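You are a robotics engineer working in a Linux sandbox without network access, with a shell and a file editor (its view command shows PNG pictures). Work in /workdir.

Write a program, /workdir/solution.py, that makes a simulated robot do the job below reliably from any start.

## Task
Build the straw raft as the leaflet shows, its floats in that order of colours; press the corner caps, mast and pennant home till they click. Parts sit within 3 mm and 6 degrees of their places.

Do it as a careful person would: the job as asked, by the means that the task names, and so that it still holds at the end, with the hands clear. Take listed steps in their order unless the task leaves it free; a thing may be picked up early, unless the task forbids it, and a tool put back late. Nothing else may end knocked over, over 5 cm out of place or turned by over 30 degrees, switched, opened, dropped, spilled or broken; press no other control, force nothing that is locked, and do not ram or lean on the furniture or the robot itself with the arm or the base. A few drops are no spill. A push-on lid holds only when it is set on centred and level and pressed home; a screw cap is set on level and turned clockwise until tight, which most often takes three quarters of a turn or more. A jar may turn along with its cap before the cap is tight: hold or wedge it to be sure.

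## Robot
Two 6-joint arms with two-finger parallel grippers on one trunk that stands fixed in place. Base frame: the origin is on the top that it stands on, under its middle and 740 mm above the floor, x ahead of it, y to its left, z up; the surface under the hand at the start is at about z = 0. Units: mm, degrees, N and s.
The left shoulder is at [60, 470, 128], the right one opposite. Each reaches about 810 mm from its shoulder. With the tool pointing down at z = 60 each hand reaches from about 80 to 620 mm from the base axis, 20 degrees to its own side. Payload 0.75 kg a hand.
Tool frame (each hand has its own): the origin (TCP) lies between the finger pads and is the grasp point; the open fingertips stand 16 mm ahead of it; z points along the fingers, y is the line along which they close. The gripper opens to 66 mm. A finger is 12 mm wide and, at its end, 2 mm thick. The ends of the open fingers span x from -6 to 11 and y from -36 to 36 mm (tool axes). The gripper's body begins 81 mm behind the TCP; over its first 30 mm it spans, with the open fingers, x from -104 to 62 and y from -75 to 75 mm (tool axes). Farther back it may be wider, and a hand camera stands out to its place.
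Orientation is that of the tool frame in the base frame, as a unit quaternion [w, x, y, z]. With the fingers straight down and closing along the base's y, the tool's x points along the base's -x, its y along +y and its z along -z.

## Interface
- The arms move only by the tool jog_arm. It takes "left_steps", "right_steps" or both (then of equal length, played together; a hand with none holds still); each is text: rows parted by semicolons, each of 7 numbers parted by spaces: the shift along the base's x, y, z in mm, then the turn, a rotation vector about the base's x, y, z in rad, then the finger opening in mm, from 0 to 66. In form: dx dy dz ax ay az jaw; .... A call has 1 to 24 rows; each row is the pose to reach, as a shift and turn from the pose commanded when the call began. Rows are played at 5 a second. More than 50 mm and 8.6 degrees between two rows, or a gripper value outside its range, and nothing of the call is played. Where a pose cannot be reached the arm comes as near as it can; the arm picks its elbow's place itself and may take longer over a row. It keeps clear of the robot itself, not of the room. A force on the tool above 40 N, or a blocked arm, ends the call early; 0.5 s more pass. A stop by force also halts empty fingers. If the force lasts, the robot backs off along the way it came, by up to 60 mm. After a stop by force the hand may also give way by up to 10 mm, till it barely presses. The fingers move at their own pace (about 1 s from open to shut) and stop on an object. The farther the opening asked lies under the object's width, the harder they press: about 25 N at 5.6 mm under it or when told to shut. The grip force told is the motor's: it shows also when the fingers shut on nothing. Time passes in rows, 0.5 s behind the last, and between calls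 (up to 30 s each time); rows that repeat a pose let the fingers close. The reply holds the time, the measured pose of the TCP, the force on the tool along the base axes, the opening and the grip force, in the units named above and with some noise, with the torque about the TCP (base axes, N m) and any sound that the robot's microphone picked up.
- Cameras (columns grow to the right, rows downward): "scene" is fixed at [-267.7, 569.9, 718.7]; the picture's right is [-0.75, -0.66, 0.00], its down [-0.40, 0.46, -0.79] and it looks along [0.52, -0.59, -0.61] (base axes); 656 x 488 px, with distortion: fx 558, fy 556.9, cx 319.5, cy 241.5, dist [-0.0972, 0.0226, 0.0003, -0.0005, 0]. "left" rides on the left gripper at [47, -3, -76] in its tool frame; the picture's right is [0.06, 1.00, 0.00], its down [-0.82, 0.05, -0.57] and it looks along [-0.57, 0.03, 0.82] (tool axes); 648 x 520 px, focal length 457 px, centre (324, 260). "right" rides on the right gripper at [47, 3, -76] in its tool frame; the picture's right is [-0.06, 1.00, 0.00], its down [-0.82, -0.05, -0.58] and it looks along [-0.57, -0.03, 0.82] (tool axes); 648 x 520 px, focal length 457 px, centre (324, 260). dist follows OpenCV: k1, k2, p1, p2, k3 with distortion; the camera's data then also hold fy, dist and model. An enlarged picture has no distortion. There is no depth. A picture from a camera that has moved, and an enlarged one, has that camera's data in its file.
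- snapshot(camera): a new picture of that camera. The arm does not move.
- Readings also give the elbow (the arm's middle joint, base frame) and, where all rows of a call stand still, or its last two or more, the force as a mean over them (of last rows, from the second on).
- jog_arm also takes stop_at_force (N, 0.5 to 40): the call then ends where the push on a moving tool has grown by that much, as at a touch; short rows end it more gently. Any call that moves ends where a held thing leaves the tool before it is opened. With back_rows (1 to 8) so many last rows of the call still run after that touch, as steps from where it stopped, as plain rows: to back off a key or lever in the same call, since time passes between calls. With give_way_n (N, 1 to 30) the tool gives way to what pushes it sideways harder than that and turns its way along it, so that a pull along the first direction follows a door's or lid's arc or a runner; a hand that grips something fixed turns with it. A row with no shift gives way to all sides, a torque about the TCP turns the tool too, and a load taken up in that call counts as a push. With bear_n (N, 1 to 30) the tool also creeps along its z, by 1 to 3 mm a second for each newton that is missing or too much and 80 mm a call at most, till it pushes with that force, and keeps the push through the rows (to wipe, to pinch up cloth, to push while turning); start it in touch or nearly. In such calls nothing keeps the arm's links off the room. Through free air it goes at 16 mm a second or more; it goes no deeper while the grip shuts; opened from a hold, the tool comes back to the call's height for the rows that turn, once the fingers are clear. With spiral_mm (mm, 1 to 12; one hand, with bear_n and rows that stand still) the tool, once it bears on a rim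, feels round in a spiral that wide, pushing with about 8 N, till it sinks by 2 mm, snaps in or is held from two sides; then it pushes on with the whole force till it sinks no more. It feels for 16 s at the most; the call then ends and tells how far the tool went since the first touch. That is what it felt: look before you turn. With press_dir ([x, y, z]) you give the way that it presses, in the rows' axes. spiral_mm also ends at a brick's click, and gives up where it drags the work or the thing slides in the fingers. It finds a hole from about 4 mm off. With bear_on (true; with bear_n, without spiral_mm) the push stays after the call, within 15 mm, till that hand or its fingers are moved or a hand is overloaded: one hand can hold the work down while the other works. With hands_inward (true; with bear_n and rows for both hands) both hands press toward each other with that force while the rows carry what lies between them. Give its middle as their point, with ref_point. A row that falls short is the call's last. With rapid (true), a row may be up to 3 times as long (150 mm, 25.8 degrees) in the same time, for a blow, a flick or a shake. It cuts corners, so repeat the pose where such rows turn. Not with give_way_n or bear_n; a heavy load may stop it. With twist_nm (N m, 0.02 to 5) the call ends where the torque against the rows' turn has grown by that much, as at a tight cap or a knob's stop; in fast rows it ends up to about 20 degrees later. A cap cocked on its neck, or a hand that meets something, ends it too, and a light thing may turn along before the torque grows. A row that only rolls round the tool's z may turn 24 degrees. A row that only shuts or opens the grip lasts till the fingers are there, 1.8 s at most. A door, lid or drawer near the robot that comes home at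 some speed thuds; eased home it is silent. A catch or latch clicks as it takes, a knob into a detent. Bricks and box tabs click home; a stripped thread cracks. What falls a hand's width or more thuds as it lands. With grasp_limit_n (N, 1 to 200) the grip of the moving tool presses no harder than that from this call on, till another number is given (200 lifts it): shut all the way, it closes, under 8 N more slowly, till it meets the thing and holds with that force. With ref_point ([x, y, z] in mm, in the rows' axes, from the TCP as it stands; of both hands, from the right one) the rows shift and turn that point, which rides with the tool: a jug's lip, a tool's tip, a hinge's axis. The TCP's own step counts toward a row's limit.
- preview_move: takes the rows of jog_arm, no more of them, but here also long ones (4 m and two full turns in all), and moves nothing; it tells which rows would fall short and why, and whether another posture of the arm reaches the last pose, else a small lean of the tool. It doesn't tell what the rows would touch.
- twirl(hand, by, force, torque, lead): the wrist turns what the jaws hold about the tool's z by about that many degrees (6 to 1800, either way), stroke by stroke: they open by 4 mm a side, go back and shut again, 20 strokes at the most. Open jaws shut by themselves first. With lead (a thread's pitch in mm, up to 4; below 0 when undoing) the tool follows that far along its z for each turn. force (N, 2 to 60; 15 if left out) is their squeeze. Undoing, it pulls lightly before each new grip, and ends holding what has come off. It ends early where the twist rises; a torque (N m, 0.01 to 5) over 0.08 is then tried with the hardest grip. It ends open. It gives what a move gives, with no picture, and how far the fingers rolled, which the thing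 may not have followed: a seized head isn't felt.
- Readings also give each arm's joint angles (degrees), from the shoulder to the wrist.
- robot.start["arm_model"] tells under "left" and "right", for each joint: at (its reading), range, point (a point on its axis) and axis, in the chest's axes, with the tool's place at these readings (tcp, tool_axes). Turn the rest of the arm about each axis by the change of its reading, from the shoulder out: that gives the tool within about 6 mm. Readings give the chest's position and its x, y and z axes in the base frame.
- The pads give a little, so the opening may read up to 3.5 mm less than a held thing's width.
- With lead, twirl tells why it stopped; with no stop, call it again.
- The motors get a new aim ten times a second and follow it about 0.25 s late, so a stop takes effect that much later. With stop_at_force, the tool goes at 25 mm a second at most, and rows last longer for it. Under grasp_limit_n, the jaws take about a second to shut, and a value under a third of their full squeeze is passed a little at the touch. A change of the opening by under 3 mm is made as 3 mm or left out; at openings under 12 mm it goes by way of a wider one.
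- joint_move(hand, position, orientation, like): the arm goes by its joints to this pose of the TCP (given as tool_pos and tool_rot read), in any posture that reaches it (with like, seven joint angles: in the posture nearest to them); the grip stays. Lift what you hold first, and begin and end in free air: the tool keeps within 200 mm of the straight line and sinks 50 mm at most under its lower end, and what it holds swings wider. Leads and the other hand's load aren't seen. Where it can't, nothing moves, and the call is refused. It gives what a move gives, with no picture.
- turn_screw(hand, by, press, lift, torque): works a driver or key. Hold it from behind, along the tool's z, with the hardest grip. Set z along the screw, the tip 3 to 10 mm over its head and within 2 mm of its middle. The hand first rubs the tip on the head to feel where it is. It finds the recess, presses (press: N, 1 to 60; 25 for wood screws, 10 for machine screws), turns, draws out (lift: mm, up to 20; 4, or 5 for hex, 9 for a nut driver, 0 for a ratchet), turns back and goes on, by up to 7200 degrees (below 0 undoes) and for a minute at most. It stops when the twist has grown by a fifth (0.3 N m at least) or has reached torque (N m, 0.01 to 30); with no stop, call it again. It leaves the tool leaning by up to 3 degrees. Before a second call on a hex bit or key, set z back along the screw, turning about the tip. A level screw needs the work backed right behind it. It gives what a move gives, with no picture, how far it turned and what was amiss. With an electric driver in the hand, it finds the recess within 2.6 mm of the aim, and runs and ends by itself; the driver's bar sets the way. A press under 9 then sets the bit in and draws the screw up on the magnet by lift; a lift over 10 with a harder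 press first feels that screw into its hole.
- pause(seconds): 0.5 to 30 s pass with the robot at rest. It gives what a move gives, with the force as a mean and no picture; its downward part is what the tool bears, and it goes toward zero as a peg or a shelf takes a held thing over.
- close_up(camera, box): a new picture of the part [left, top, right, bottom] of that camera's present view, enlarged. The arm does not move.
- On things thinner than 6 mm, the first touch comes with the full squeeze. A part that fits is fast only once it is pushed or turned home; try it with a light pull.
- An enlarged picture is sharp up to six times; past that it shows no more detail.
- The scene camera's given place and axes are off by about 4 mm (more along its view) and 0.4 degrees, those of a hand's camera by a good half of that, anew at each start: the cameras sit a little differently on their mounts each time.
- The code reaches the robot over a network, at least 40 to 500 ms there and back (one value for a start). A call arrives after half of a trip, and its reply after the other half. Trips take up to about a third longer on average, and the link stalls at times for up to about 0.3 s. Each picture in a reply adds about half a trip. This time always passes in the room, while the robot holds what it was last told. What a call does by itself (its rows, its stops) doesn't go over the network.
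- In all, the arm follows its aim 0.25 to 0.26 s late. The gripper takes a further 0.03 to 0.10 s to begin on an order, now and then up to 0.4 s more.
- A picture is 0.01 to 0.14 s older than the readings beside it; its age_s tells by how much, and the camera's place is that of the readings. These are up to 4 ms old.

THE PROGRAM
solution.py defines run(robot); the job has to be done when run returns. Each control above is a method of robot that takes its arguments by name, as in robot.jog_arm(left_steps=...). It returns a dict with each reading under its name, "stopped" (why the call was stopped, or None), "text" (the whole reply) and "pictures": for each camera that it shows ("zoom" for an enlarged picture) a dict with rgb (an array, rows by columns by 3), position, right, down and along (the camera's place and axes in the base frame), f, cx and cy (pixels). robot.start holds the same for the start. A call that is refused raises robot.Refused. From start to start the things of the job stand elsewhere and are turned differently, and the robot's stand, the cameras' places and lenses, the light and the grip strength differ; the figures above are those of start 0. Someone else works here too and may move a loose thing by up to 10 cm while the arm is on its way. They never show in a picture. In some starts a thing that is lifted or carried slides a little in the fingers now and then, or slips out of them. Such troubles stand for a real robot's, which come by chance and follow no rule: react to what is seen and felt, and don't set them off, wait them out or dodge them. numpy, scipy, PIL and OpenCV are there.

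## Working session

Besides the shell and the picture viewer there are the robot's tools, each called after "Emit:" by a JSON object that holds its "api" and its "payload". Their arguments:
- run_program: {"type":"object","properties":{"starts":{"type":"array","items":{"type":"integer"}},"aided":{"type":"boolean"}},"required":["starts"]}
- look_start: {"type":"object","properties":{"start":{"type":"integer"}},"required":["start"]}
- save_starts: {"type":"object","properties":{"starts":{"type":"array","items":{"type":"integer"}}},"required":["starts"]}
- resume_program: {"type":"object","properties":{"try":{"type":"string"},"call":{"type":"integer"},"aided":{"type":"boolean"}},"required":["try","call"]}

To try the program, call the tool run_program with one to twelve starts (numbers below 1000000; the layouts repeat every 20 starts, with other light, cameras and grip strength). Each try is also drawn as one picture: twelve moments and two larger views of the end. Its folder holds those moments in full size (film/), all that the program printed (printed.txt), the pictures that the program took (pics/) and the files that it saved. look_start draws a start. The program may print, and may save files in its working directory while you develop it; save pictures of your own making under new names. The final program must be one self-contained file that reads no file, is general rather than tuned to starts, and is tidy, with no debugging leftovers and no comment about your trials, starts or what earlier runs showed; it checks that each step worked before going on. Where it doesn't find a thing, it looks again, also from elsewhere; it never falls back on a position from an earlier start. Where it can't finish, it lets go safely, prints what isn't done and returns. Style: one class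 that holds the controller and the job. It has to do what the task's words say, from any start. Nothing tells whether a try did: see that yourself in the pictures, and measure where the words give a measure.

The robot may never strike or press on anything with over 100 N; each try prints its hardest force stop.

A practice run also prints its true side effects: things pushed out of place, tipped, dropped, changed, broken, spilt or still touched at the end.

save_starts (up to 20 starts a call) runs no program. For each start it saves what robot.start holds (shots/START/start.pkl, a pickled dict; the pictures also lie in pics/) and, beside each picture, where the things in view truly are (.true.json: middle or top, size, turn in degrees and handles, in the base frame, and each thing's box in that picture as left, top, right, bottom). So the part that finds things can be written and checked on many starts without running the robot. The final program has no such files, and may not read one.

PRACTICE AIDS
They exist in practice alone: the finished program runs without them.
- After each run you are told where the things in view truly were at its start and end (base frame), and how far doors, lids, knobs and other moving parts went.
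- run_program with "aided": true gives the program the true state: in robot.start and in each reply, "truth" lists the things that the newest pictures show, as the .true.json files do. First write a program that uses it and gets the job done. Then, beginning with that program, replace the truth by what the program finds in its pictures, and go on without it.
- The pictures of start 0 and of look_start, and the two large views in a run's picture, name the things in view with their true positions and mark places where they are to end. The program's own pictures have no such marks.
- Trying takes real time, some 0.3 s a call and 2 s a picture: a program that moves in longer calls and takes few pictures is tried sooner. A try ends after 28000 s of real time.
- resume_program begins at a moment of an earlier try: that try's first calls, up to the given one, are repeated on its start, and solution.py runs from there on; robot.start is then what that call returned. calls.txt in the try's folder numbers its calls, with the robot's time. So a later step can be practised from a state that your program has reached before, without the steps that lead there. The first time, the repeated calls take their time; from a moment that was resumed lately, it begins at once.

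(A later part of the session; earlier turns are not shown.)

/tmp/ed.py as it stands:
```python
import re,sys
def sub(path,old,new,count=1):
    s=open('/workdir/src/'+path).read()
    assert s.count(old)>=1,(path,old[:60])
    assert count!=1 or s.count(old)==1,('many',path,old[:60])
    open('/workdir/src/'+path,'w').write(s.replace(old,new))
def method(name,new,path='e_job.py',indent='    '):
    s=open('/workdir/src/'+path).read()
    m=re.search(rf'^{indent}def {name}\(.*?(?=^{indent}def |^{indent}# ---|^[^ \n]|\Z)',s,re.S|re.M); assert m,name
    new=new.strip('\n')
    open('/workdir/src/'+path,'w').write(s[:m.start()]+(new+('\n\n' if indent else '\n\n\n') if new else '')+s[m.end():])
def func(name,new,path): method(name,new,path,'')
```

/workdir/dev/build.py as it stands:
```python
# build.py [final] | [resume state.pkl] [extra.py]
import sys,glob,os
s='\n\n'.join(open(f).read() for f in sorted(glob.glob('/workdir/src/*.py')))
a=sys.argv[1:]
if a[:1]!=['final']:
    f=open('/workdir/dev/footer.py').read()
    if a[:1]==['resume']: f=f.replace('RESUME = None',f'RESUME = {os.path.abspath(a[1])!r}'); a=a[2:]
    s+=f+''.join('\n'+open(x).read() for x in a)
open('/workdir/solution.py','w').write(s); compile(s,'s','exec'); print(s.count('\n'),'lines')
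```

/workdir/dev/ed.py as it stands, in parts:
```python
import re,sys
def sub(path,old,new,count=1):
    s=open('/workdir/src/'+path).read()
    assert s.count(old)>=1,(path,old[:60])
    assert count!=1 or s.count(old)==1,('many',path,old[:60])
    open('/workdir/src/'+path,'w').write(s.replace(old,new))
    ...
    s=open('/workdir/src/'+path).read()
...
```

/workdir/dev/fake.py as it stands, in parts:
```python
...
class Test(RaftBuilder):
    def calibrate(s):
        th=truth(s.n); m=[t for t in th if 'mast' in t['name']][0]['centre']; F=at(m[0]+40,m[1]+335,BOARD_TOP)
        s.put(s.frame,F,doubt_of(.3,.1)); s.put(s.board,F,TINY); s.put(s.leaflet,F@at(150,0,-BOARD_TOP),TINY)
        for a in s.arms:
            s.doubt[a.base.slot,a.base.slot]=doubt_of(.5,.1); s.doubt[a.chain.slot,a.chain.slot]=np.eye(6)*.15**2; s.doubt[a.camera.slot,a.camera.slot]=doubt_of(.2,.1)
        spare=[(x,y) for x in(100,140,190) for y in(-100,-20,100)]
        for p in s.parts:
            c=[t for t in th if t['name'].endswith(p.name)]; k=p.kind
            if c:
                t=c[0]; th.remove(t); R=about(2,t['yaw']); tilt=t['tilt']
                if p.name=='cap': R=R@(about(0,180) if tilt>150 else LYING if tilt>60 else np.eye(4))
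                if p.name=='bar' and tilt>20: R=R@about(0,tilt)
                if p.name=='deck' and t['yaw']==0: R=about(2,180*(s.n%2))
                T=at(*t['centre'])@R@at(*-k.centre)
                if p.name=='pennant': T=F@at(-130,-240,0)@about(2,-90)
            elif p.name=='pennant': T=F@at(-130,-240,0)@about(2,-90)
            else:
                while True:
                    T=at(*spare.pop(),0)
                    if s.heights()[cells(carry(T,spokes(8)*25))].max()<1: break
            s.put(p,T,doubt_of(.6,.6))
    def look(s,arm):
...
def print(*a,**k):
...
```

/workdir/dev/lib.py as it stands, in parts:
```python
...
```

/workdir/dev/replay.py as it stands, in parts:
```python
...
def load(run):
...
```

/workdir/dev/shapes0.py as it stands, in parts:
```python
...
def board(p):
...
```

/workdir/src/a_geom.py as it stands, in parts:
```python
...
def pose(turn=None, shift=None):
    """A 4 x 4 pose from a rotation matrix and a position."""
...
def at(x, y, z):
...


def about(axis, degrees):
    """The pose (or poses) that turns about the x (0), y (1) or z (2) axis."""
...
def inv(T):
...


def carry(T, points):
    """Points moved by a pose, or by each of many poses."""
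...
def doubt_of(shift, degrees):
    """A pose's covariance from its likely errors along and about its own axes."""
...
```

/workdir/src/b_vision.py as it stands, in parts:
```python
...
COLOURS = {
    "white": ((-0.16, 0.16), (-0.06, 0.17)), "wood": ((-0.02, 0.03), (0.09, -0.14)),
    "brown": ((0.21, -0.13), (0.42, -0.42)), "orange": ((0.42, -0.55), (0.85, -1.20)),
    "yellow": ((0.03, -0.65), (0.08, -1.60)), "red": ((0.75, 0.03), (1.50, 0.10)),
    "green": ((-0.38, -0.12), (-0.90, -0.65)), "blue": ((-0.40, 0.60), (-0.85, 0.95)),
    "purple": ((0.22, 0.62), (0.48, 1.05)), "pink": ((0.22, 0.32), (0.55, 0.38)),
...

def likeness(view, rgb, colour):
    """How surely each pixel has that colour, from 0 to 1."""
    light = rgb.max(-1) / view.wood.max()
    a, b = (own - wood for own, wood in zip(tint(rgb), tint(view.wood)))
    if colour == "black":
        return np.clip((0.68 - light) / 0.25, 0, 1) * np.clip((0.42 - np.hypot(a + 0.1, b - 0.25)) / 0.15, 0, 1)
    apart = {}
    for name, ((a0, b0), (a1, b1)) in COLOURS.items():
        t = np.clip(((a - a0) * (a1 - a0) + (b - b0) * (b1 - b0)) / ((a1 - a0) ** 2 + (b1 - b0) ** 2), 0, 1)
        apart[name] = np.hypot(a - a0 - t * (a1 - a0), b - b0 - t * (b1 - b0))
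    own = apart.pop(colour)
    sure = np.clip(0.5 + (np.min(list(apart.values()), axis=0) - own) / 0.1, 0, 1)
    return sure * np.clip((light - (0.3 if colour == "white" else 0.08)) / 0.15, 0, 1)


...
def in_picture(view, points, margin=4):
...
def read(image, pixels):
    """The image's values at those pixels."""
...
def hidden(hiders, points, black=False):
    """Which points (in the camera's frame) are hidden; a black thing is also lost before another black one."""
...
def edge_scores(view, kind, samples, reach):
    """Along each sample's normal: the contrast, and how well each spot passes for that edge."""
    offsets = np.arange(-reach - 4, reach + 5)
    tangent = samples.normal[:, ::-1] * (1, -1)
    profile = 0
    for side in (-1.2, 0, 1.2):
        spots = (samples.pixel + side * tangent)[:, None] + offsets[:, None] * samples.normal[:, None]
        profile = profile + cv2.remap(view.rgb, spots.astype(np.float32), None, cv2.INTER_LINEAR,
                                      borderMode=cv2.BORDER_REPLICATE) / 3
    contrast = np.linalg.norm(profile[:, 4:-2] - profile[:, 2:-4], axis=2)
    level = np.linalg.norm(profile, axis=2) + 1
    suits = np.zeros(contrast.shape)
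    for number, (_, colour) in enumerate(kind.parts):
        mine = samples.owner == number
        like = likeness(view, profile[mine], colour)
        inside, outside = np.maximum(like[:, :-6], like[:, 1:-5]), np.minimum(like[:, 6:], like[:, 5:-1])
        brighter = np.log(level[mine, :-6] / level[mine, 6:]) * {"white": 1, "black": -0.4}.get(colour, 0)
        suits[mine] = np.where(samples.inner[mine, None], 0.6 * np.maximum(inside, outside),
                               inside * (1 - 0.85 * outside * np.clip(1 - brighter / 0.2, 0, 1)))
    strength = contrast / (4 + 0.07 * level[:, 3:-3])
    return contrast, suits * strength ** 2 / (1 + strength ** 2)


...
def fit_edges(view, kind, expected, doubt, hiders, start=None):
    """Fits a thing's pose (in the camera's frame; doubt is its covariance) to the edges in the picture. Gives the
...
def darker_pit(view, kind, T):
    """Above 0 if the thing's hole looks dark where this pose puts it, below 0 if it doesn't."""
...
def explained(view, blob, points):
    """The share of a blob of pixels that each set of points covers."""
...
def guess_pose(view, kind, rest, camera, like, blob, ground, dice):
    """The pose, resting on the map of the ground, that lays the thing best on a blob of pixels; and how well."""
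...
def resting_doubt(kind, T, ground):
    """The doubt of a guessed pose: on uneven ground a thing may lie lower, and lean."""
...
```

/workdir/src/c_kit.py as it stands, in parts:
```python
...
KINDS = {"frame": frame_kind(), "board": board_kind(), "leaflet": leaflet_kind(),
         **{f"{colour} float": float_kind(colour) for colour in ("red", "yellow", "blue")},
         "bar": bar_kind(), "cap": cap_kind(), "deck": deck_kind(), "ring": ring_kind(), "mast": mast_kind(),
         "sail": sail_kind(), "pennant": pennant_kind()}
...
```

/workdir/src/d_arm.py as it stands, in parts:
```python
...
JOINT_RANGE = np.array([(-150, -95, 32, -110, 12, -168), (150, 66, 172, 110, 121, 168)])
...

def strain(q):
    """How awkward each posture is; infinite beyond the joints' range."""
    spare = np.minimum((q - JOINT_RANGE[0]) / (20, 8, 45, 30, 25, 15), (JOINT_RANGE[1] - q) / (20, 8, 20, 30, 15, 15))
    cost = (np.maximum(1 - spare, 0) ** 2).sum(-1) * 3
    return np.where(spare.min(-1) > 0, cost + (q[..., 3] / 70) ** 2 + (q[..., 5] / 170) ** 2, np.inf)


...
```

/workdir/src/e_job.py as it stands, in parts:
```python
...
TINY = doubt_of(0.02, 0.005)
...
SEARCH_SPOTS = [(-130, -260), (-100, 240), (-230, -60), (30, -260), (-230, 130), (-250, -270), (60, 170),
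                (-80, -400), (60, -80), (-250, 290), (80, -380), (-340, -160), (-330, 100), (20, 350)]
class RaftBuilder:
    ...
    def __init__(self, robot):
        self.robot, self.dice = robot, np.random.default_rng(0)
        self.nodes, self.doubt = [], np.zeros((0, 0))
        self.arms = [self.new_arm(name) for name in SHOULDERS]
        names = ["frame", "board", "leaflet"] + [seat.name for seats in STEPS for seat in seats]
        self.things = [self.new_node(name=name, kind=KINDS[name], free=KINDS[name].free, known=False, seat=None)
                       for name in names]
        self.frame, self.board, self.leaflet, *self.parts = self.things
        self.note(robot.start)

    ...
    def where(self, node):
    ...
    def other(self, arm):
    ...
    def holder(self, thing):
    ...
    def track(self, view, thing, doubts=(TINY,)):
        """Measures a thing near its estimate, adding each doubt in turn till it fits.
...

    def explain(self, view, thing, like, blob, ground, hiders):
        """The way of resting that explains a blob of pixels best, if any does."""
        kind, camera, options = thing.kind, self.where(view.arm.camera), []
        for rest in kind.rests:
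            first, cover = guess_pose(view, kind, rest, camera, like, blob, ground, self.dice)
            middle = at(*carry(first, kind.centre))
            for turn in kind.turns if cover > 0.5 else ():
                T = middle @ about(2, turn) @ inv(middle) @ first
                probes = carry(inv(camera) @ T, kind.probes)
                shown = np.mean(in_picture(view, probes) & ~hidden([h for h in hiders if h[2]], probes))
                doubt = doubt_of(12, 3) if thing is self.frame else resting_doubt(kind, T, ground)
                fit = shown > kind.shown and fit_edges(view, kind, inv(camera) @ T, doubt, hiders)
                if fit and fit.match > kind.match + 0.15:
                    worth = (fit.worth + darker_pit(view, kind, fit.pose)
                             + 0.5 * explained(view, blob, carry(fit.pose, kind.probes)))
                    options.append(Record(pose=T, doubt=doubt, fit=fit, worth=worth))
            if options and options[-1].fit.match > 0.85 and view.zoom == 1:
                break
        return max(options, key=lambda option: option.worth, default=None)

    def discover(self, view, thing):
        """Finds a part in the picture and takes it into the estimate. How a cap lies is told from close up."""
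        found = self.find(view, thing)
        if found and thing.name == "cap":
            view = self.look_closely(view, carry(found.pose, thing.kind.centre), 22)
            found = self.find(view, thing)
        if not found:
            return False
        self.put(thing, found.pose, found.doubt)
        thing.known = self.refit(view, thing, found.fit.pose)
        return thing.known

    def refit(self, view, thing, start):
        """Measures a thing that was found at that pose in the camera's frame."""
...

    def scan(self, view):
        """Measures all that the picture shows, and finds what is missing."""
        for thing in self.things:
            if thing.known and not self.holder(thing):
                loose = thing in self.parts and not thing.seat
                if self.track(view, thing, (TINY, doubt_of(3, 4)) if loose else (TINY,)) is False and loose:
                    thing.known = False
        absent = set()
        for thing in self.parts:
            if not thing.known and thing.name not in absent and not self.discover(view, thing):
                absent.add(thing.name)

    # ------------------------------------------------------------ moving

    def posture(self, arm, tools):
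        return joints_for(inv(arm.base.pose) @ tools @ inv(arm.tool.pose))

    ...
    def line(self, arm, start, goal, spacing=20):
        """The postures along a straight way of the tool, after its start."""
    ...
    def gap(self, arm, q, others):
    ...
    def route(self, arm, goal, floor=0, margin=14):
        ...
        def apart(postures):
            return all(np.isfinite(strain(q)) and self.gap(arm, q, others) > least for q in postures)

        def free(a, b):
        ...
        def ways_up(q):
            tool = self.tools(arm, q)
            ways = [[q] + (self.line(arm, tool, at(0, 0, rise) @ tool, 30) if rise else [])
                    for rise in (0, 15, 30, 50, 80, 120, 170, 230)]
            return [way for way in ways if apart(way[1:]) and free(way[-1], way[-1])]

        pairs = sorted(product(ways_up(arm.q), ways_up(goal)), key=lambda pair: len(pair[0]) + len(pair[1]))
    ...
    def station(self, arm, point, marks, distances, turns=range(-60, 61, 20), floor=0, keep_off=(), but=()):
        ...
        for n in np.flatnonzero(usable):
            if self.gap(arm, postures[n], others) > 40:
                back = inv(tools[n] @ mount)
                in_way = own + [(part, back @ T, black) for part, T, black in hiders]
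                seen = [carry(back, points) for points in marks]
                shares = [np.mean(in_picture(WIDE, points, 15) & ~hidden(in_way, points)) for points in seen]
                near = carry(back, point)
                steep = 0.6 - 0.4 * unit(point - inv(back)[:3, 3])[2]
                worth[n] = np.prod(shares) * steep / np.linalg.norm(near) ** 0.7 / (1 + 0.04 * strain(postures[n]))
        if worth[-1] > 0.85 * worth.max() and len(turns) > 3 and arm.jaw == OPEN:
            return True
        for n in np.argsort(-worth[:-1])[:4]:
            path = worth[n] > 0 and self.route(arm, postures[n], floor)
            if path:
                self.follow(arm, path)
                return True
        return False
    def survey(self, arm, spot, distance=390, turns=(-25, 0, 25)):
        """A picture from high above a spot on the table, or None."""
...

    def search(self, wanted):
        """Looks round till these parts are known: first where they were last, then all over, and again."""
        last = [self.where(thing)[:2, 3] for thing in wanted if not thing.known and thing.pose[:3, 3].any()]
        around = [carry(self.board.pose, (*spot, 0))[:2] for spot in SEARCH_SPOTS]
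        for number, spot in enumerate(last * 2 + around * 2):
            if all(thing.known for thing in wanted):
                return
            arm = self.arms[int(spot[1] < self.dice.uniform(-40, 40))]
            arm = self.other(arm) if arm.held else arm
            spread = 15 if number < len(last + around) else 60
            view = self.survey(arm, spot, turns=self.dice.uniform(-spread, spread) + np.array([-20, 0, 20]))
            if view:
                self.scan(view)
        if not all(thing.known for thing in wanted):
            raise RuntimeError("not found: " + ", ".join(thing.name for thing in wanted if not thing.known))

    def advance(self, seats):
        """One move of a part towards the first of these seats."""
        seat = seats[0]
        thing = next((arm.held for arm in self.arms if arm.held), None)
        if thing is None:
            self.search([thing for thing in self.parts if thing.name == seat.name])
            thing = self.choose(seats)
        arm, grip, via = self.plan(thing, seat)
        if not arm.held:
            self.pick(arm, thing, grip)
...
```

View /workdir/dev/o.png

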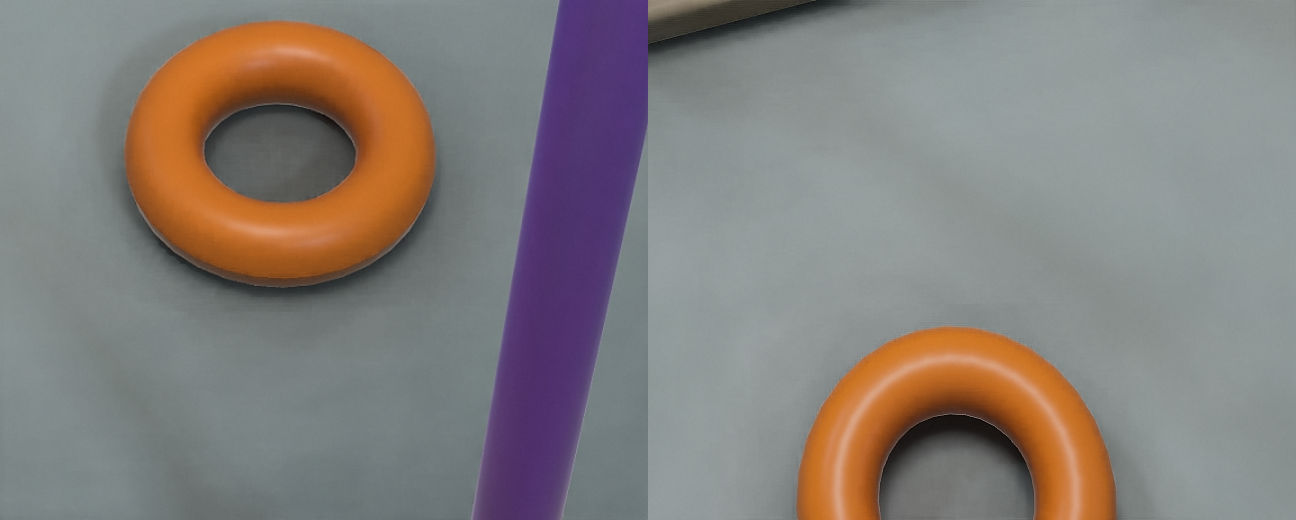

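```bash
cd /workdir && cat > /tmp/e1.py <<'EOF'
exec(open('/workdir/dev/ed.py').read())
sub('b_vision.py','''def likeness(view, rgb, colour):
    """How surely each pixel has that colour, from 0 to 1."""''','''def likeness(view, rgb, colour, faded=0.0):
    """How surely each pixel has that colour, or that colour faded by so much, from 0 to 1."""''')
sub('b_vision.py','''    own = apart.pop(colour)
''','''    own = apart.pop(colour) - faded * max(np.hypot(*COLOURS[colour][0]) - 0.25, 0)
''')
sub('b_vision.py','''        like = likeness(view, profile[mine], colour)
        inside, outside = np.maximum(like[:, :-6], like[:, 1:-5]), np.minimum(like[:, 6:], like[:, 5:-1])
''','''        like, nearly = likeness(view, profile[mine], colour), likeness(view, profile[mine], colour, 0.8)
        inside, outside = np.maximum(nearly[:, :-6], nearly[:, 1:-5]), np.minimum(like[:, 6:], like[:, 5:-1])
''')
method('explain','''
    def explain(self, view, thing, like, blob, ground, hiders):
        """The way of resting that explains a blob of pixels best; None if none does, or if too much is hidden."""
        kind, camera, options = thing.kind, self.where(view.arm.camera), []
        for number, rest in enumerate(kind.rests):
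            first, cover = guess_pose(view, kind, rest, camera, like, blob, ground, self.dice)
            middle = at(*carry(first, kind.centre))
            for turn in kind.turns if cover > 0.5 else ():
                T = middle @ about(2, turn) @ inv(middle) @ first
                probes = carry(inv(camera) @ T, kind.probes)
                if np.mean(in_picture(view, probes) & ~hidden([h for h in hiders if h[2]], probes)) < kind.shown:
                    if number == 0:
                        return None
                    continue
                doubt = doubt_of(12, 3) if thing is self.frame else resting_doubt(kind, T, ground)
                fit = fit_edges(view, kind, inv(camera) @ T, doubt, hiders)
                if fit and fit.match > kind.match + 0.15:
                    worth = (fit.worth + darker_pit(view, kind, fit.pose) + 0.03 * (number == 0)
                             + 0.5 * explained(view, blob, carry(fit.pose, kind.probes)))
                    options.append(Record(pose=T, doubt=doubt, fit=fit, worth=worth))
            if options and options[-1].fit.match > 0.85 and view.zoom == 1:
                break
        return max(options, key=lambda option: option.worth, default=None)
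''')
EOF
python3 /tmp/e1.py
python3 dev/replay.py 014 7 mast pennant ring sail deck bar & python3 dev/replay.py 010 7 mast pennant ring sail deck bar > /tmp/r10.txt; wait; cat /tmp/r10.txt
```

```text
board [-0.12 -0.61 -0.03 -0.   -0.   -0.  ]
3 l 3s bar[0,0,-1]m0.97
7 l 3s bar[0,-2,-1]m0.99 bar[0,-2,-1]m0.99 dec[0,0,0]m0.93h0 mas[0,-33,-7]m1.00t8 sai[0,-2,0]m0.87
10 l 0s
13 r 1s bar[37,0,0]m0.69
15 r 2s
17 r 0s
20 l 2s
25 l 5s bar[0,-1,-1]m0.97 bar[-1,1,0]m0.94 dec[-2,4,2]m0.95h-1 rin[0,0,-1]m0.82
28 l 2s
32 l 3s bar[1,0,-1]m0.90
36 l 2s rin[0,0,-1]m0.85 mas[61,-126,-79]m0.91t91
38 l 2s
41 l 1s
45 l 1s pen[251,-256,20]m0.90h-89
48 l 2s
52 l 3s bar[1,-2,-1]m0.92 bar[2,-4,-2]m0.94 dec[0,1,0]m0.90h-0
56 l 1s rin[1,0,-1]m0.83
58 l 1s
board [-0.24  0.33 -0.02 -0.   -0.   -0.  ]
3 l 2s bar[-1,0,0]m0.98
7 l 1s bar[0,0,-1]m1.00 bar[0,-1,-1]m1.00 dec[0,1,0]m0.97h0 sai[0,0,0]m0.89 pen[250,-255,20]m0.89h-90
10 l 0s
13 r 0s
15 r 2s
17 r 0s
19 r 2s bar[0,-1,0]m0.66 bar[1,0,-1]m0.71 dec[0,0,1]m0.94h-0 pen[251,-255,21]m0.88h-89
21 l 1s
24 r 3s rin[0,1,-1]m0.91
26 r 2s bar[0,-1,-1]m0.96t16 bar[0,0,-1]m0.70 dec[0,0,-1]m0.96h-0 mas[1,0,0]m0.95
28 l 4s bar[0,22,-2]m0.66t40 dec[5,-63,-23]m0.71h-175t10 sai[1,-7,-1]m0.81 pen[251,-260,20]m0.98h-85
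38 r 3s
39 l 2s
49 r 2s
57 r 1s
58 l 2s dec[-2,-1,0]m0.94h1 sai[-2,-3,0]m0.80
60 l 3s bar[1,20,8]m0.68 dec[-2,-1,0]m0.98h-0 sai[-2,-3,0]m0.81
```

```bash
cd /workdir && cat > /tmp/e1.py <<'EOF'
exec(open('/workdir/dev/ed.py').read())
sub('e_job.py','''free=KINDS[name].free, known=False, seat=None)
                       for name in names]''','''free=KINDS[name].free, known=False, sure=False,
                                     seat=None) for name in names]''')
sub('e_job.py','''        thing.known = self.refit(view, thing, found.fit.pose)
        return thing.known
''','''        thing.known = self.refit(view, thing, found.fit.pose)
        thing.sure, thing.eye = False, self.where(view.arm.camera)[:3, 3]
        return thing.known
''')
method('scan','''
    def scan(self, view):
        """Measures all that the picture shows, and finds what is missing. A second viewpoint makes a find sure."""
        for thing in self.things:
            if thing.known and not self.holder(thing):
                loose = thing in self.parts and not thing.seat
                seen = self.track(view, thing, (TINY, doubt_of(3, 4)) if loose else (TINY,))
                if loose and seen is False:
                    thing.known = False
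                if loose and seen and np.linalg.norm(self.where(view.arm.camera)[:3, 3] - thing.eye) > 70:
                    thing.sure = True
        absent = set()
        for thing in self.parts:
            if not thing.known and thing.name not in absent and not self.discover(view, thing):
                absent.add(thing.name)
''')
method('search','''
    def search(self, wanted):
        """Looks round till these parts are known for sure: where they seem to be or were last, and all over."""
        around = [carry(self.board.pose, (*spot, 0))[:2] for spot in SEARCH_SPOTS] * 2
        tries = [0] * len(wanted)
        for number in range(len(around) + len(wanted)):
            open_ones = [n for n, thing in enumerate(wanted) if not (thing.known and thing.sure)]
            leads = [n for n in open_ones if tries[n] < 3 and wanted[n].pose[:3, 3].any()]
            if not around or not leads and all(thing.known for thing in wanted):
                break
            if leads:
                lead = min(leads, key=lambda n: tries[n])
                spot, tries[lead] = carry(self.where(wanted[lead]), wanted[lead].kind.centre), tries[lead] + 1
            else:
                spot = around.pop(0)
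            first = self.arms[int(spot[1] < self.dice.uniform(-40, 40))]
            turns = self.dice.uniform(-1, 1) * (50 if leads or number > 14 else 15) + np.array([-20, 0, 20])
            for arm in (first, self.other(first)):
                view = not arm.held and self.survey(arm, spot, 340 if leads else 390, turns)
                if view:
                    self.scan(view)
                    break
        if not all(thing.known for thing in wanted):
            raise RuntimeError("not found: " + ", ".join(thing.name for thing in wanted if not thing.known))
''')
sub('e_job.py','''            return all(np.isfinite(strain(q)) and self.gap(arm, q, others) > least for q in postures)
''','''            return all(within(q, 6) and self.gap(arm, q, others) > least for q in postures)
''')
sub('e_job.py','''            ways = [[q] + (self.line(arm, tool, at(0, 0, rise) @ tool, 30) if rise else [])
                    for rise in (0, 15, 30, 50, 80, 120, 170, 230)]
            return [way for way in ways if apart(way[1:]) and free(way[-1], way[-1])]
''','''            straight = [[q] + (self.line(arm, tool, at(0, 0, rise) @ tool, 30) if rise else [])
                        for rise in (0, 15, 30, 50, 80, 120, 170, 230)]
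            swung = [[q] + [q - (0, 2 * n + 2, 0, 0, -n - 1, 0) for n in range(count)] for count in (3, 5, 8, 12)]
            straight, swung = ([way for way in ways if apart(way[1:]) and free(way[-1], way[-1])]
                               for ways in (straight, swung))
            return straight + (swung if len(straight) < 3 else [])
''')
sub('e_job.py','(1 + 0.04 * strain(postures[n]))','(1 + 0.08 * strain(postures[n]))')
sub('d_arm.py','''def strain(q):''','''def within(q, beyond):
    return np.all((q > JOINT_RANGE[0] - beyond) & (q < JOINT_RANGE[1] + beyond))


def strain(q):''')
EOF
python3 /tmp/e1.py; sed -i 's/            s.put(p,T,doubt_of(.6,.6))/            s.put(p,T,doubt_of(.6,.6)); p.sure=True; p.eye=np.zeros(3)/' dev/fake.py
python3 - <<'EOF'
import pickle
st=pickle.load(open('/workdir/shots/0/start.pkl','rb'))
for j in st['arm_model']['left']['joints'] if isinstance(st['arm_model']['left'],dict) and 'joints' in st['arm_model']['left'] else [st['arm_model']['left']]: print(j)
EOF
python3 dev/build.py
```

```text
{'at': [52.52, 19.82, 0.0, 60.09, 0.12, 101.02, 52.19], 'range': [[-175.0, 175.0], [-104.0, 70.0], [0.0, 0.0], [2.0, 178.0], [-175.0, 175.0], [-105.0, 126.0], [-175.0, 175.0]], 'point': [[60.0, 470.0, -48.0], [60.0, 470.0, 0.0], [60.0, 470.0, 0.0], [156.0, 344.8, 262.1], [275.8, 188.6, 297.1], [335.7, 110.4, 314.7], [334.5, 111.6, 209.9]], 'axis': [[0.0, 0.0, -1.0], [0.7936, 0.6085, 0.0], [0.0, 0.0, 0.0], [0.7936, 0.6085, 0.0], [-0.599, 0.7813, -0.1753], [0.7938, 0.6082, -0.0021], [0.0115, -0.0116, 0.9999]], 'slides': [False, False, False, False, False, False, False], 'tcp': [333.5, 112.7, 114.9], 'tool_axes': [[-0.9999, 0.0053, 0.0108], [0.0054, 0.9999, 0.0115], [-0.0107, 0.0116, -0.9999]]}
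1765 lines
```

Emit:
{"api": "run_program", "payload": {"starts": [27]}}

```text
start 27: the program ran to its end; ended at 1930 s after 1285 calls; force stops 0; side effects: none; picture: runs/015_start27/film.png
truly, at the start (base frame, mm): red float middle [295.0, 250.0, 23.0], turned -90.0 degrees; yellow float middle [381.0, 250.0, 23.0], turned -90.0 degrees; blue float middle [252.0, 250.0, 23.0], turned -90.0 degrees; blue float middle [424.0, 250.0, 23.0], turned -90.0 degrees; yellow float middle [467.0, 250.0, 23.0], turned -90.0 degrees; red float middle [338.0, 250.0, 23.0], turned -90.0 degrees; green clamp bar middle [385.0, -155.0, 27.0], turned -90.0 degrees; green clamp bar middle [385.0, -205.0, 27.0], turned -90.0 degrees; brown deck middle [385.0, -268.0, 28.0], turned 0.0 degrees; orange life ring middle [124.0, -36.0, 6.0], turned -42.0 degrees; striped sail middle [435.0, -330.0, 54.0], turned 0.0 degrees; black corner cap middle [349.0, 129.0, 18.0], turned -176.0 degrees; black corner cap middle [196.0, -31.0, 9.0], turned -118.0 degrees; black corner cap middle [182.0, 194.0, 9.0], turned -123.0 degrees; black corner cap middle [254.0, -158.0, 18.0], turned 86.0 degrees; purple mast middle [340.0, -335.0, 84.0], turned -90.0 degrees
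truly, at the end (base frame, mm): red float middle [309.0, 3.0, 23.0], turned -90.0 degrees; yellow float middle [335.0, 3.0, 23.0], turned -90.0 degrees; blue float middle [361.0, 3.0, 23.0], turned -90.0 degrees; yellow float middle [413.0, 3.0, 23.0], turned 90.0 degrees; red float middle [439.0, 3.0, 23.0], turned -90.0 degrees; green clamp bar middle [372.0, 94.0, 40.0], turned -90.0 degrees; green clamp bar middle [373.0, -89.0, 40.0], turned -90.0 degrees; brown deck middle [372.0, 2.0, 49.0], turned 90.0 degrees; orange life ring middle [355.0, 63.0, 63.0], turned -59.0 degrees; striped sail middle [436.0, -330.0, 54.0], turned 0.0 degrees; black corner cap middle [460.0, 94.0, 47.0], turned -157.0 degrees; black corner cap middle [461.0, -88.0, 47.0], turned -158.0 degrees; black corner cap middle [286.0, 93.0, 47.0], turned -86.0 degrees; black corner cap middle [287.0, -89.0, 47.0], turned 82.0 degrees; purple mast middle [341.0, -335.0, 84.0], turned -90.0 degrees; pink pennant middle [251.0, -254.0, 21.0], turned -90.0 degrees
2 0.2 0.2][0.1 0.  0. ]
1279  1914   see l1279 sail n62 m0.78 d[-0. -0. -0.][ 0.  0. -0.] sd0.2>[0.2 0.2 0.2][0.1 0.1 0.1]
1280  1917 station<1279 right -> True  tcp[ 319 -406  290] lean4 w65.7 f[7 2 7]
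1281  1917   MISS r1281 board n55 m0.29
1281  1917   see r1281 mast n145 m0.88 d[-0.1  0.  -0.1][-0. -0. -0.] sd0.3>[0.1 0.2 0.3][0.1 0.  0. ]
1281  1917   see r1281 sail n368 m0.63 d[0.1 0.2 0.1][ 0. -0.  0.] sd0.3>[0.1 0.1 0.2][0.1 0.1 0.1]
1282  1922 station<1281 right -> True  tcp[ -15 -176  302] lean12 w65.7 f[ 2 -6 -5]
1283  1922   see r1283 frame n347 m0.70 d[-0.4  0.1 -0.4][0. 0. 0.] sd0.4>[0.2 0.2 0.2][0. 0. 0.]
1283  1922   see r1283 red float n80 m0.95 d[0.  0.  0.1][ 0.  0. -0.] sd0.3>[0.3 0.2 0.2][0.  0.1 0. ]
1283  1922   see r1283 yellow float n80 m0.71 d[-0. -0. -0.][-0. -0.  0.] sd0.3>[0.3 0.2 0.2][0.  0.1 0. ]
1283  1922   see r1283 blue float n38 m0.82 d[-0.  0. -0.][ 0. -0.  0.] sd0.3>[0.3 0.2 0.3][0.  0.1 0.1]
1283  1922   see r1283 bar n62 m1.00 d[ 0.1 -0.  -0. ][ 0.  0. -0.] sd0.2>[0.2 0.2 0.2][0.1 0.  0. ]
1283  1922   see r1283 bar n135 m0.62 d[ 0. -0.  0.][0. 0. 0.] sd0.2>[0.2 0.1 0.2][0.1 0.  0. ]
1283  1922   see r1283 cap n88 m0.87 d[-0.2  0.  -0. ][-0.  0. -0.] sd0.2>[0.1 0.2 0.2][0.2 0.2 0. ]
1283  1922   see r1283 cap n87 m1.00 d[-0.  0.  0.][ 0. -0.  0.] sd0.2>[0.2 0.1 0.2][0.2 0.2 0. ]
1283  1922   see r1283 deck n152 m0.68 d[-0.  0. -0.][ 0.  0. -0.] sd0.2>[0.1 0.2 0.2][0.1 0.  0. ]
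1283  1922   see r1283 pennant n130 m0.94 d[-0.   0.1  0. ][-0. -0.  0.] sd0.2>[0.1 0.2 0.2][0.1 0.1 0.1]
Trying again: not found: ring.
Stopped: the ring would not go in.
1284  1926 park<1283 left   tcp[228 398 249] lean4 w65.7 f[ 1 -1  5]
1285  1929 park<1284 right   tcp[ 226 -402  258] lean5 w65.7 f[4 3 6]
Not done: ring, mast, sail, pennant.
END red float True True [-64.6  -0.1  14.7]
END yellow float True True [-38.8   1.3  14.9]
END blue float True True [-12.6   0.4  14.2]
END blue float True True [13.3  1.1 14.2]
END yellow float True True [39.6 -0.8 14.3]
END red float True True [65.8  0.4 13.9]
END bar True True [-0.6 90.7 30.4]
END bar True True [ -0.7 -91.3  30.4]
END cap True True [ 86.9 -91.   37.9]
END cap True True [86.9 90.9 38. ]
END cap True True [-87.  -90.9  37.8]
END cap True True [-87.   91.   37.9]
END deck True True [-1.2 -0.7 39.9]
END ring False False [-16.6  61.4  53.6]
END mast True False [ -35.2 -337.3   78.2]
END sail True False [  60.1 -332.9   45.3]
END pennant True False [-124.4 -256.4   12.4]
cpu 111.675751266
```

```bash
cd /workdir && grep -v " see \|station<\|set_jaw<\|park<\|travel<" runs/015*/printed.txt | cut -c1-200 | awk '$2<760' | head -150
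```

```text
  3     6  FOUND bar [ 387.2 -158.6   26.6] x[ 1. -0. -0.] z[0. 0. 1.]
  4     6  FOUND cap [202.3 -30.2   8.4] x[0.8 0.6 0. ] z[ 0. -0.  1.]
  5     6  FOUND cap [360.  125.3  17.1] x[-0.3  1.   0. ] z[ 0. -0.  1.]
  7    19  FOUND bar [ 390.3 -208.2   25.5] x[1. 0. 0.] z[-0.  0.  1.]
  8    19  FOUND cap [ 259.4 -159.8   17.2] x[-0. -1. -0.] z[ 0. -0.  1.]
  8    19  FOUND deck [ 389.5 -269.3   27.5] x[1. 0. 0.] z[-0.  0.  1.]
  8    19  FOUND mast [ 343.7 -369.3   76.3] x[-1.   0.2  0. ] z[-0.  -0.1  1. ]
  8    19  FOUND sail [ 438.7 -332.4   53.6] x[ 1. -0. -0.] z[ 0. -0.  1.]
 15    47  FOUND red float [299.6 251.6  19. ] x[-0. -1. -0.] z[-0. -0.  1.]
 15    47  FOUND yellow float [386.3 248.9  20.9] x[-0. -1.  0.] z[0. 0. 1.]
 15    47  FOUND blue float [256.3 251.8  19.4] x[-0. -1. -0.] z[-0. -0.  1.]
 15    47  FOUND blue float [430.2 253.4  17.8] x[ 0. -1. -0.] z[-0. -0.  1.]
 15    47  FOUND yellow float [474.1 256.1  16.1] x[ 0. -1. -0.] z[ 0. -0.  1.]
 15    47  FOUND red float [342.2 259.2  13.8] x[-0. -1. -0.] z[ 0. -0.  1.]
 17    55 calibrate<0  
 20    58 FOUND cap [185.6 195.5   8.2] x[-0.8 -0.6 -0. ] z[ 0. -0.  1.]
 22    66 FOUND ring [127.6 -34.6   5.5] x[ 1.  -0.3 -0. ] z[0. 0. 1.]
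 24    71   MISS r24 mast n96 m0.25
 24    71 FOUND mast [ 343.6 -334.6   83.5] x[-1.  -0.1 -0. ] z[-0.  0.  1.]
 30    85   MISS r30 sail None
 30    85 FOUND pennant [ 253.9 -253.    20.5] x[ 0. -1.  0.] z[-0.  0.  1.]
 48   120   MISS r48 deck n195 m0.39
 50   125 FOUND deck [ 388.9 -266.9   25.9] x[-1.  0. -0.] z[-0.  -0.1  1. ]
 54   131 FOUND sail [ 438.1 -331.    53.4] x[ 1. -0. -0.] z[ 0. -0.  1.]
 54   131 ADVANCE red float
 67   149    ease 0: 63/7.3 38/4.0 26/2.0 21/0.8 16/0.8 14/0.9 11/0.5 9/0.5 7/0.9 4/0.1 2/0.7 -0/1.0
 69   153 pick<54 left red float   tcp[343 249  76] lean21 w10.8 f[ 1 -1 -7]
 78   166    ease 27: 35/1.5 34/1.6 33/0.8 30/0.4s0.6 29/1.7 25/0.7
 84   172    ease 14: 25/1.0s0.7 24/1.7 23/1.0 21/0.4 21/1.1s0.8 14/1.0
 90   179    ease 3: 14/1.0 13/1.0 12/1.9 9/1.1 7/1.2 4/0.6 1/0.6
 91   180    ease 0: 1/0.6 0/0.2
 94   186  let_go<91 left   tcp[450  20  82] lean20 w66.0 f[ 9 -9 -2]
 96   186     misfit red float [ 0.2 -0.3 -0.5] 0.3
 96   186  inspect<94 red float red float  
 96   186 insert<69 left red float red float   tcp[450  20  82] lean20 w66.0 f[ 9 -9 -2]
 96   186 ADVANCE yellow float
110   205    ease 0: 61/3.6 43/1.7 38/0.6 29/1.1 21/0.6 17/0.3 14/0.5 13/0.2 10/0.3 7/0.9 4/0.5 2/0.4 -1/0.3
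112   210 pick<96 left yellow float   tcp[472 245  60] lean20 w11.2 f[ 2  0 -6]
127   232    ease 27: 43/1.4s2.3 38/0.9 38/0.4 37/0.3 37/1.1 36/1.2 33/0.5 32/0.2 32/0.9 28/0.4 28/0.3 27/0.6s0.7
129   234    ease 14: 27/0.5s0.7 11/1.4s0.7
144   252    ease 14: 36/0.7 37/0.9 31/1.0 30/0.5 30/0.8 27/0.4 27/0.9 23/0.6 24/0.5 23/1.0 19/1.2 19/0.9 19/1.4 17/0.8 13/1.0
150   258    ease 3: 13/1.0 12/0.7 11/0.4 9/0.7 8/0.6 5/0.5 3/0.6
151   259    ease 0: 3/0.6 0/0.8
154   265  let_go<151 left   tcp[426  25  82] lean20 w65.4 f[ 2 -2 -4]
156   265     misfit yellow float [-0.7 -0.2  0. ] 0.2
156   265  inspect<154 yellow float yellow float  
156   265 insert<112 left yellow float yellow float   tcp[426  25  82] lean20 w65.4 f[ 2 -2 -4]
156   265 ADVANCE blue float
169   286    ease 0: 63/2.2s2.2 39/4.1 27/1.3 20/0.5 17/1.0 14/1.0 12/0.7 9/0.3 6/0.6 3/0.2 1/0.7
171   291 pick<156 left blue float   tcp[430 249  77] lean20 w10.8 f[ 1 -1 -7]
179   302    ease 27: 41/3.4 37/6.1s1.5 34/1.3 36/1.4s0.9 26/1.3s0.6
186   309    ease 14: 26/1.3 23/0.9 23/1.1 20/2.1 16/0.9 15/0.8 11/0.8s0.7
189   313    ease 14: 37/1.4 38/0.9 39/2.9
198   323    ease 14: 55/1.5 50/1.9 42/0.9 34/1.8 34/1.0s0.7 22/2.3 19/1.7 16/0.5 14/0.4
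204   330    ease 3: 14/0.4 12/1.2 11/2.7 8/1.8 6/1.5 4/1.4 2/1.0
205   331    ease 0: 2/1.0 0/1.0F7
208   338  let_go<205 left   tcp[399  22  85] lean20 w66.0 f[ 3 -3  0]
210   338     misfit blue float [ 0.8 -0.1 -0.2] 0.1
210   338  inspect<208 blue float blue float  
210   338 insert<171 left blue float blue float   tcp[399  22  85] lean20 w66.0 f[ 3 -3  0]
210   338 ADVANCE blue float
223   356    ease 0: 66/8.2 38/2.8 29/2.5 21/0.9 17/0.7 14/0.4 12/0.4 9/0.5 7/0.1 5/0.8 2/0.2 -0/0.3
225   360 pick<210 left blue float   tcp[257 231  79] lean21 w11.2 f[ 0 -1 -7]
234   372    ease 27: 37/0.2s1.0 31/3.6 29/0.6 29/0.5 27/0.1 25/0.3
240   378    ease 14: 26/0.4 27/0.5s0.7 25/0.4 23/0.5 21/0.7s0.9 6/1.6
254   395    ease 14: 32/2.0 34/0.5 34/2.3 31/1.2 27/0.6 26/0.9 24/0.8 24/0.7 24/1.6 21/1.1 20/0.8 19/0.6 17/1.1 14/0.6
260   402    ease 3: 14/0.6 14/1.2 11/1.3 9/1.5 8/0.9 5/0.9 3/0.6
261   403    ease 0: 3/0.6 -0/0.6
264   409  let_go<261 left   tcp[371  -2  84] lean21 w65.7 f[ 3 -4  1]
266   409     misfit blue float [-0.1 -0.3 -0.1] 0.1
266   409  inspect<264 blue float blue float  
266   409 insert<225 left blue float blue float   tcp[371  -2  84] lean21 w65.7 f[ 3 -4  1]
266   409 ADVANCE yellow float
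279   427    ease 0: 65/3.8 38/4.2 26/1.5 20/1.2 15/1.3 13/0.6 11/0.4 8/0.5 7/1.3 6/1.7 2/0.4 0/0.8
281   431 pick<266 left yellow float   tcp[387 246  76] lean10 w10.8 f[ 0 -1 -8]
288   440    ease 27: 37/3.1 34/2.3 31/1.2 29/1.4 25/1.5
295   448    ease 14: 26/1.2 24/0.2 22/1.0 20/1.2 18/0.7 15/0.8 13/0.8
299   452    ease 3: 13/0.8 10/1.0 9/0.4 6/0.2 3/0.8
300   454    ease 0: 3/0.8 0/0.3
303   460  let_go<300 left   tcp[345   7  89] lean9 w66.0 f[-6  8 -2]
305   460     misfit yellow float [ 0.6  0.1 -0. ] 0.1
305   460  inspect<303 yellow float yellow float  
305   460 insert<281 left yellow float yellow float   tcp[344   7  89] lean9 w66.0 f[-6  8 -2]
305   460 ADVANCE red float
318   478    ease 0: 65/5.2 41/1.1 28/0.8 21/1.1 16/1.6 14/1.0 11/0.9 8/0.9 5/0.2 3/1.0 1/1.9 -2/0.7
320   482 pick<305 left red float   tcp[300 248  77] lean11 w10.8 f[ 0 -1 -7]
329   494    ease 27: 34/2.5s0.9 31/4.2s0.6 30/0.9 30/0.9 28/0.9 27/1.1s0.7
337   502    ease 14: 27/1.5 26/0.6 24/0.3 23/0.6 21/0.1 19/1.1 19/0.2s0.6 4/1.4
352   520    ease 14: 31/1.2s0.6 29/0.6 29/0.9 28/1.0 24/1.0 24/0.5 24/0.5 21/0.6 21/0.2 21/0.4 19/0.8 17/0.5 17/0.7 16/0.5s0.7 13/0.7s0.7
356   524    ease 3: 13/0.7s0.7 10/0.4s0.7 8/0.4s0.7 6/0.2s0.7 3/0.4s0.7
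357   525    ease 0: 3/0.4s0.7 0/0.6s0.9F8
360   532  let_go<357 left   tcp[318  11  83] lean11 w66.0 f[-4  6 -2]
362   532     misfit red float [ 0.3 -0.1 -0.4] 0.0
362   532  inspect<360 red float red float  
362   532 insert<320 left red float red float   tcp[319  11  83] lean11 w66.0 f[-4  6 -2]
362   532 ADVANCE bar
375   555    ease 0: 47/0.2 36/4.2 26/3.1 17/2.2 12/1.3 9/1.4 8/0.7 5/0.9 4/1.7 1/0.6 -1/0.5
377   559 pick<362 right bar   tcp[ 393 -154   72] lean0 w16.7 f[ 0  0 -7]
387   573    ease 0: 25/3.6s1.7 18/3.6 15/1.5 13/0.8 11/0.1 8/0.3 4/0.3 3/1.0 1/0.8F8
390   580  let_go<387 right   tcp[251 -39  81] lean1 w65.7 f[2 7 2]
391   580 set_down<377 right bar   tcp[251 -39  81] lean1 w65.7 f[2 7 2]
391   580 ADVANCE bar
404   602    ease 0: 42/3.9s1.4 29/2.1 23/2.4 16/0.7 15/0.5 14/1.0 11/0.5 9/0.9 6/0.9 2/2.6 -2/2.6
406   606 pick<391 left bar   tcp[250 -39  65] lean10 w16.7 f[ 1 -1 -7]
421   627    ease 35: 59/1.0s1.0 53/1.4 52/1.1 51/1.3 48/1.3 48/0.3 47/0.7 45/0.6 42/1.0 42/0.1 42/1.4s0.6 23/2.0s0.9
422   627    ease 22: 22/1.9s1.0
434   642    ease 22: 50/3.1s0.9 45/1.1 43/1.4 40/0.8 38/0.6 37/0.6 37/1.1 34/0.9 33/0.3 32/0.2 32/1.0s0.8 14/1.5
448   658    ease 22: 41/0.9s0.7 38/1.3 38/0.9 37/0.4 36/0.6 35/0.6 35/1.0 31/0.6 31/0.2 30/0.6 29/0.7 25/1.3 24/0.9s0.7 22/0.0s0.8
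453   664    ease 11: 22/0.0s0.8 21/1.1s0.8 19/0.8s0.7 17/0.2s0.8F8 13/0.3s0.8 10/0.4s0.8
456   667    ease 0: 10/0.4s0.8 7/0.4s0.8 2/0.8s0.9 -0/0.6s0.9F9
459   673  let_go<456 left   tcp[375  93 100] lean10 w65.7 f[-3  6 -2]
461   673     misfit bar [ 0.3 -0.6 -0.1] 0.2
461   673  inspect<459 bar bar  
461   673 insert<406 left bar bar   tcp[375  93 100] lean10 w65.7 f[-3  6 -2]
461   673 ADVANCE bar
474   691    ease 0: 52/4.1 38/0.8 26/1.4 20/0.2 16/0.3 13/1.1 10/1.3 7/1.3 4/0.2 3/1.1 1/1.3 -1/0.4
476   695 pick<461 right bar   tcp[ 392 -204   74] lean0 w16.7 f[ 0  0 -7]
485   709    ease 35: 51/4.7 48/4.8s1.0 44/3.2 40/1.0 36/0.9 34/0.8
491   715    ease 22: 34/0.7 31/1.3 29/1.5 26/1.4 24/0.2 21/0.3
496   721    ease 11: 21/0.3 19/0.5 17/0.7 15/0.9 13/0.9 10/1.0
499   724    ease 0: 10/1.0 6/0.2 2/0.4 -0/0.4F10
502   730  let_go<499 right   tcp[386 -87  98] lean1 w65.7 f[-4 -5 -2]
504   730     misfit bar [-0.5  0.3  0.1] 0.3
504   730  inspect<502 bar bar  
504   730 insert<476 right bar bar   tcp[386 -87  98] lean1 w65.7 f[-4 -5 -2]
504   730 ADVANCE cap
516   748    ease 0: 53/4.4 34/2.2 23/0.8 18/0.3 15/1.0 14/1.4 10/1.1 9/0.7 5/1.1 3/1.4 -2/2.0
518   751 pick<504 left cap   tcp[355 126  76] lean10 w14.6 f[ 1 -1 -7]
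cpu 111.675751266
```

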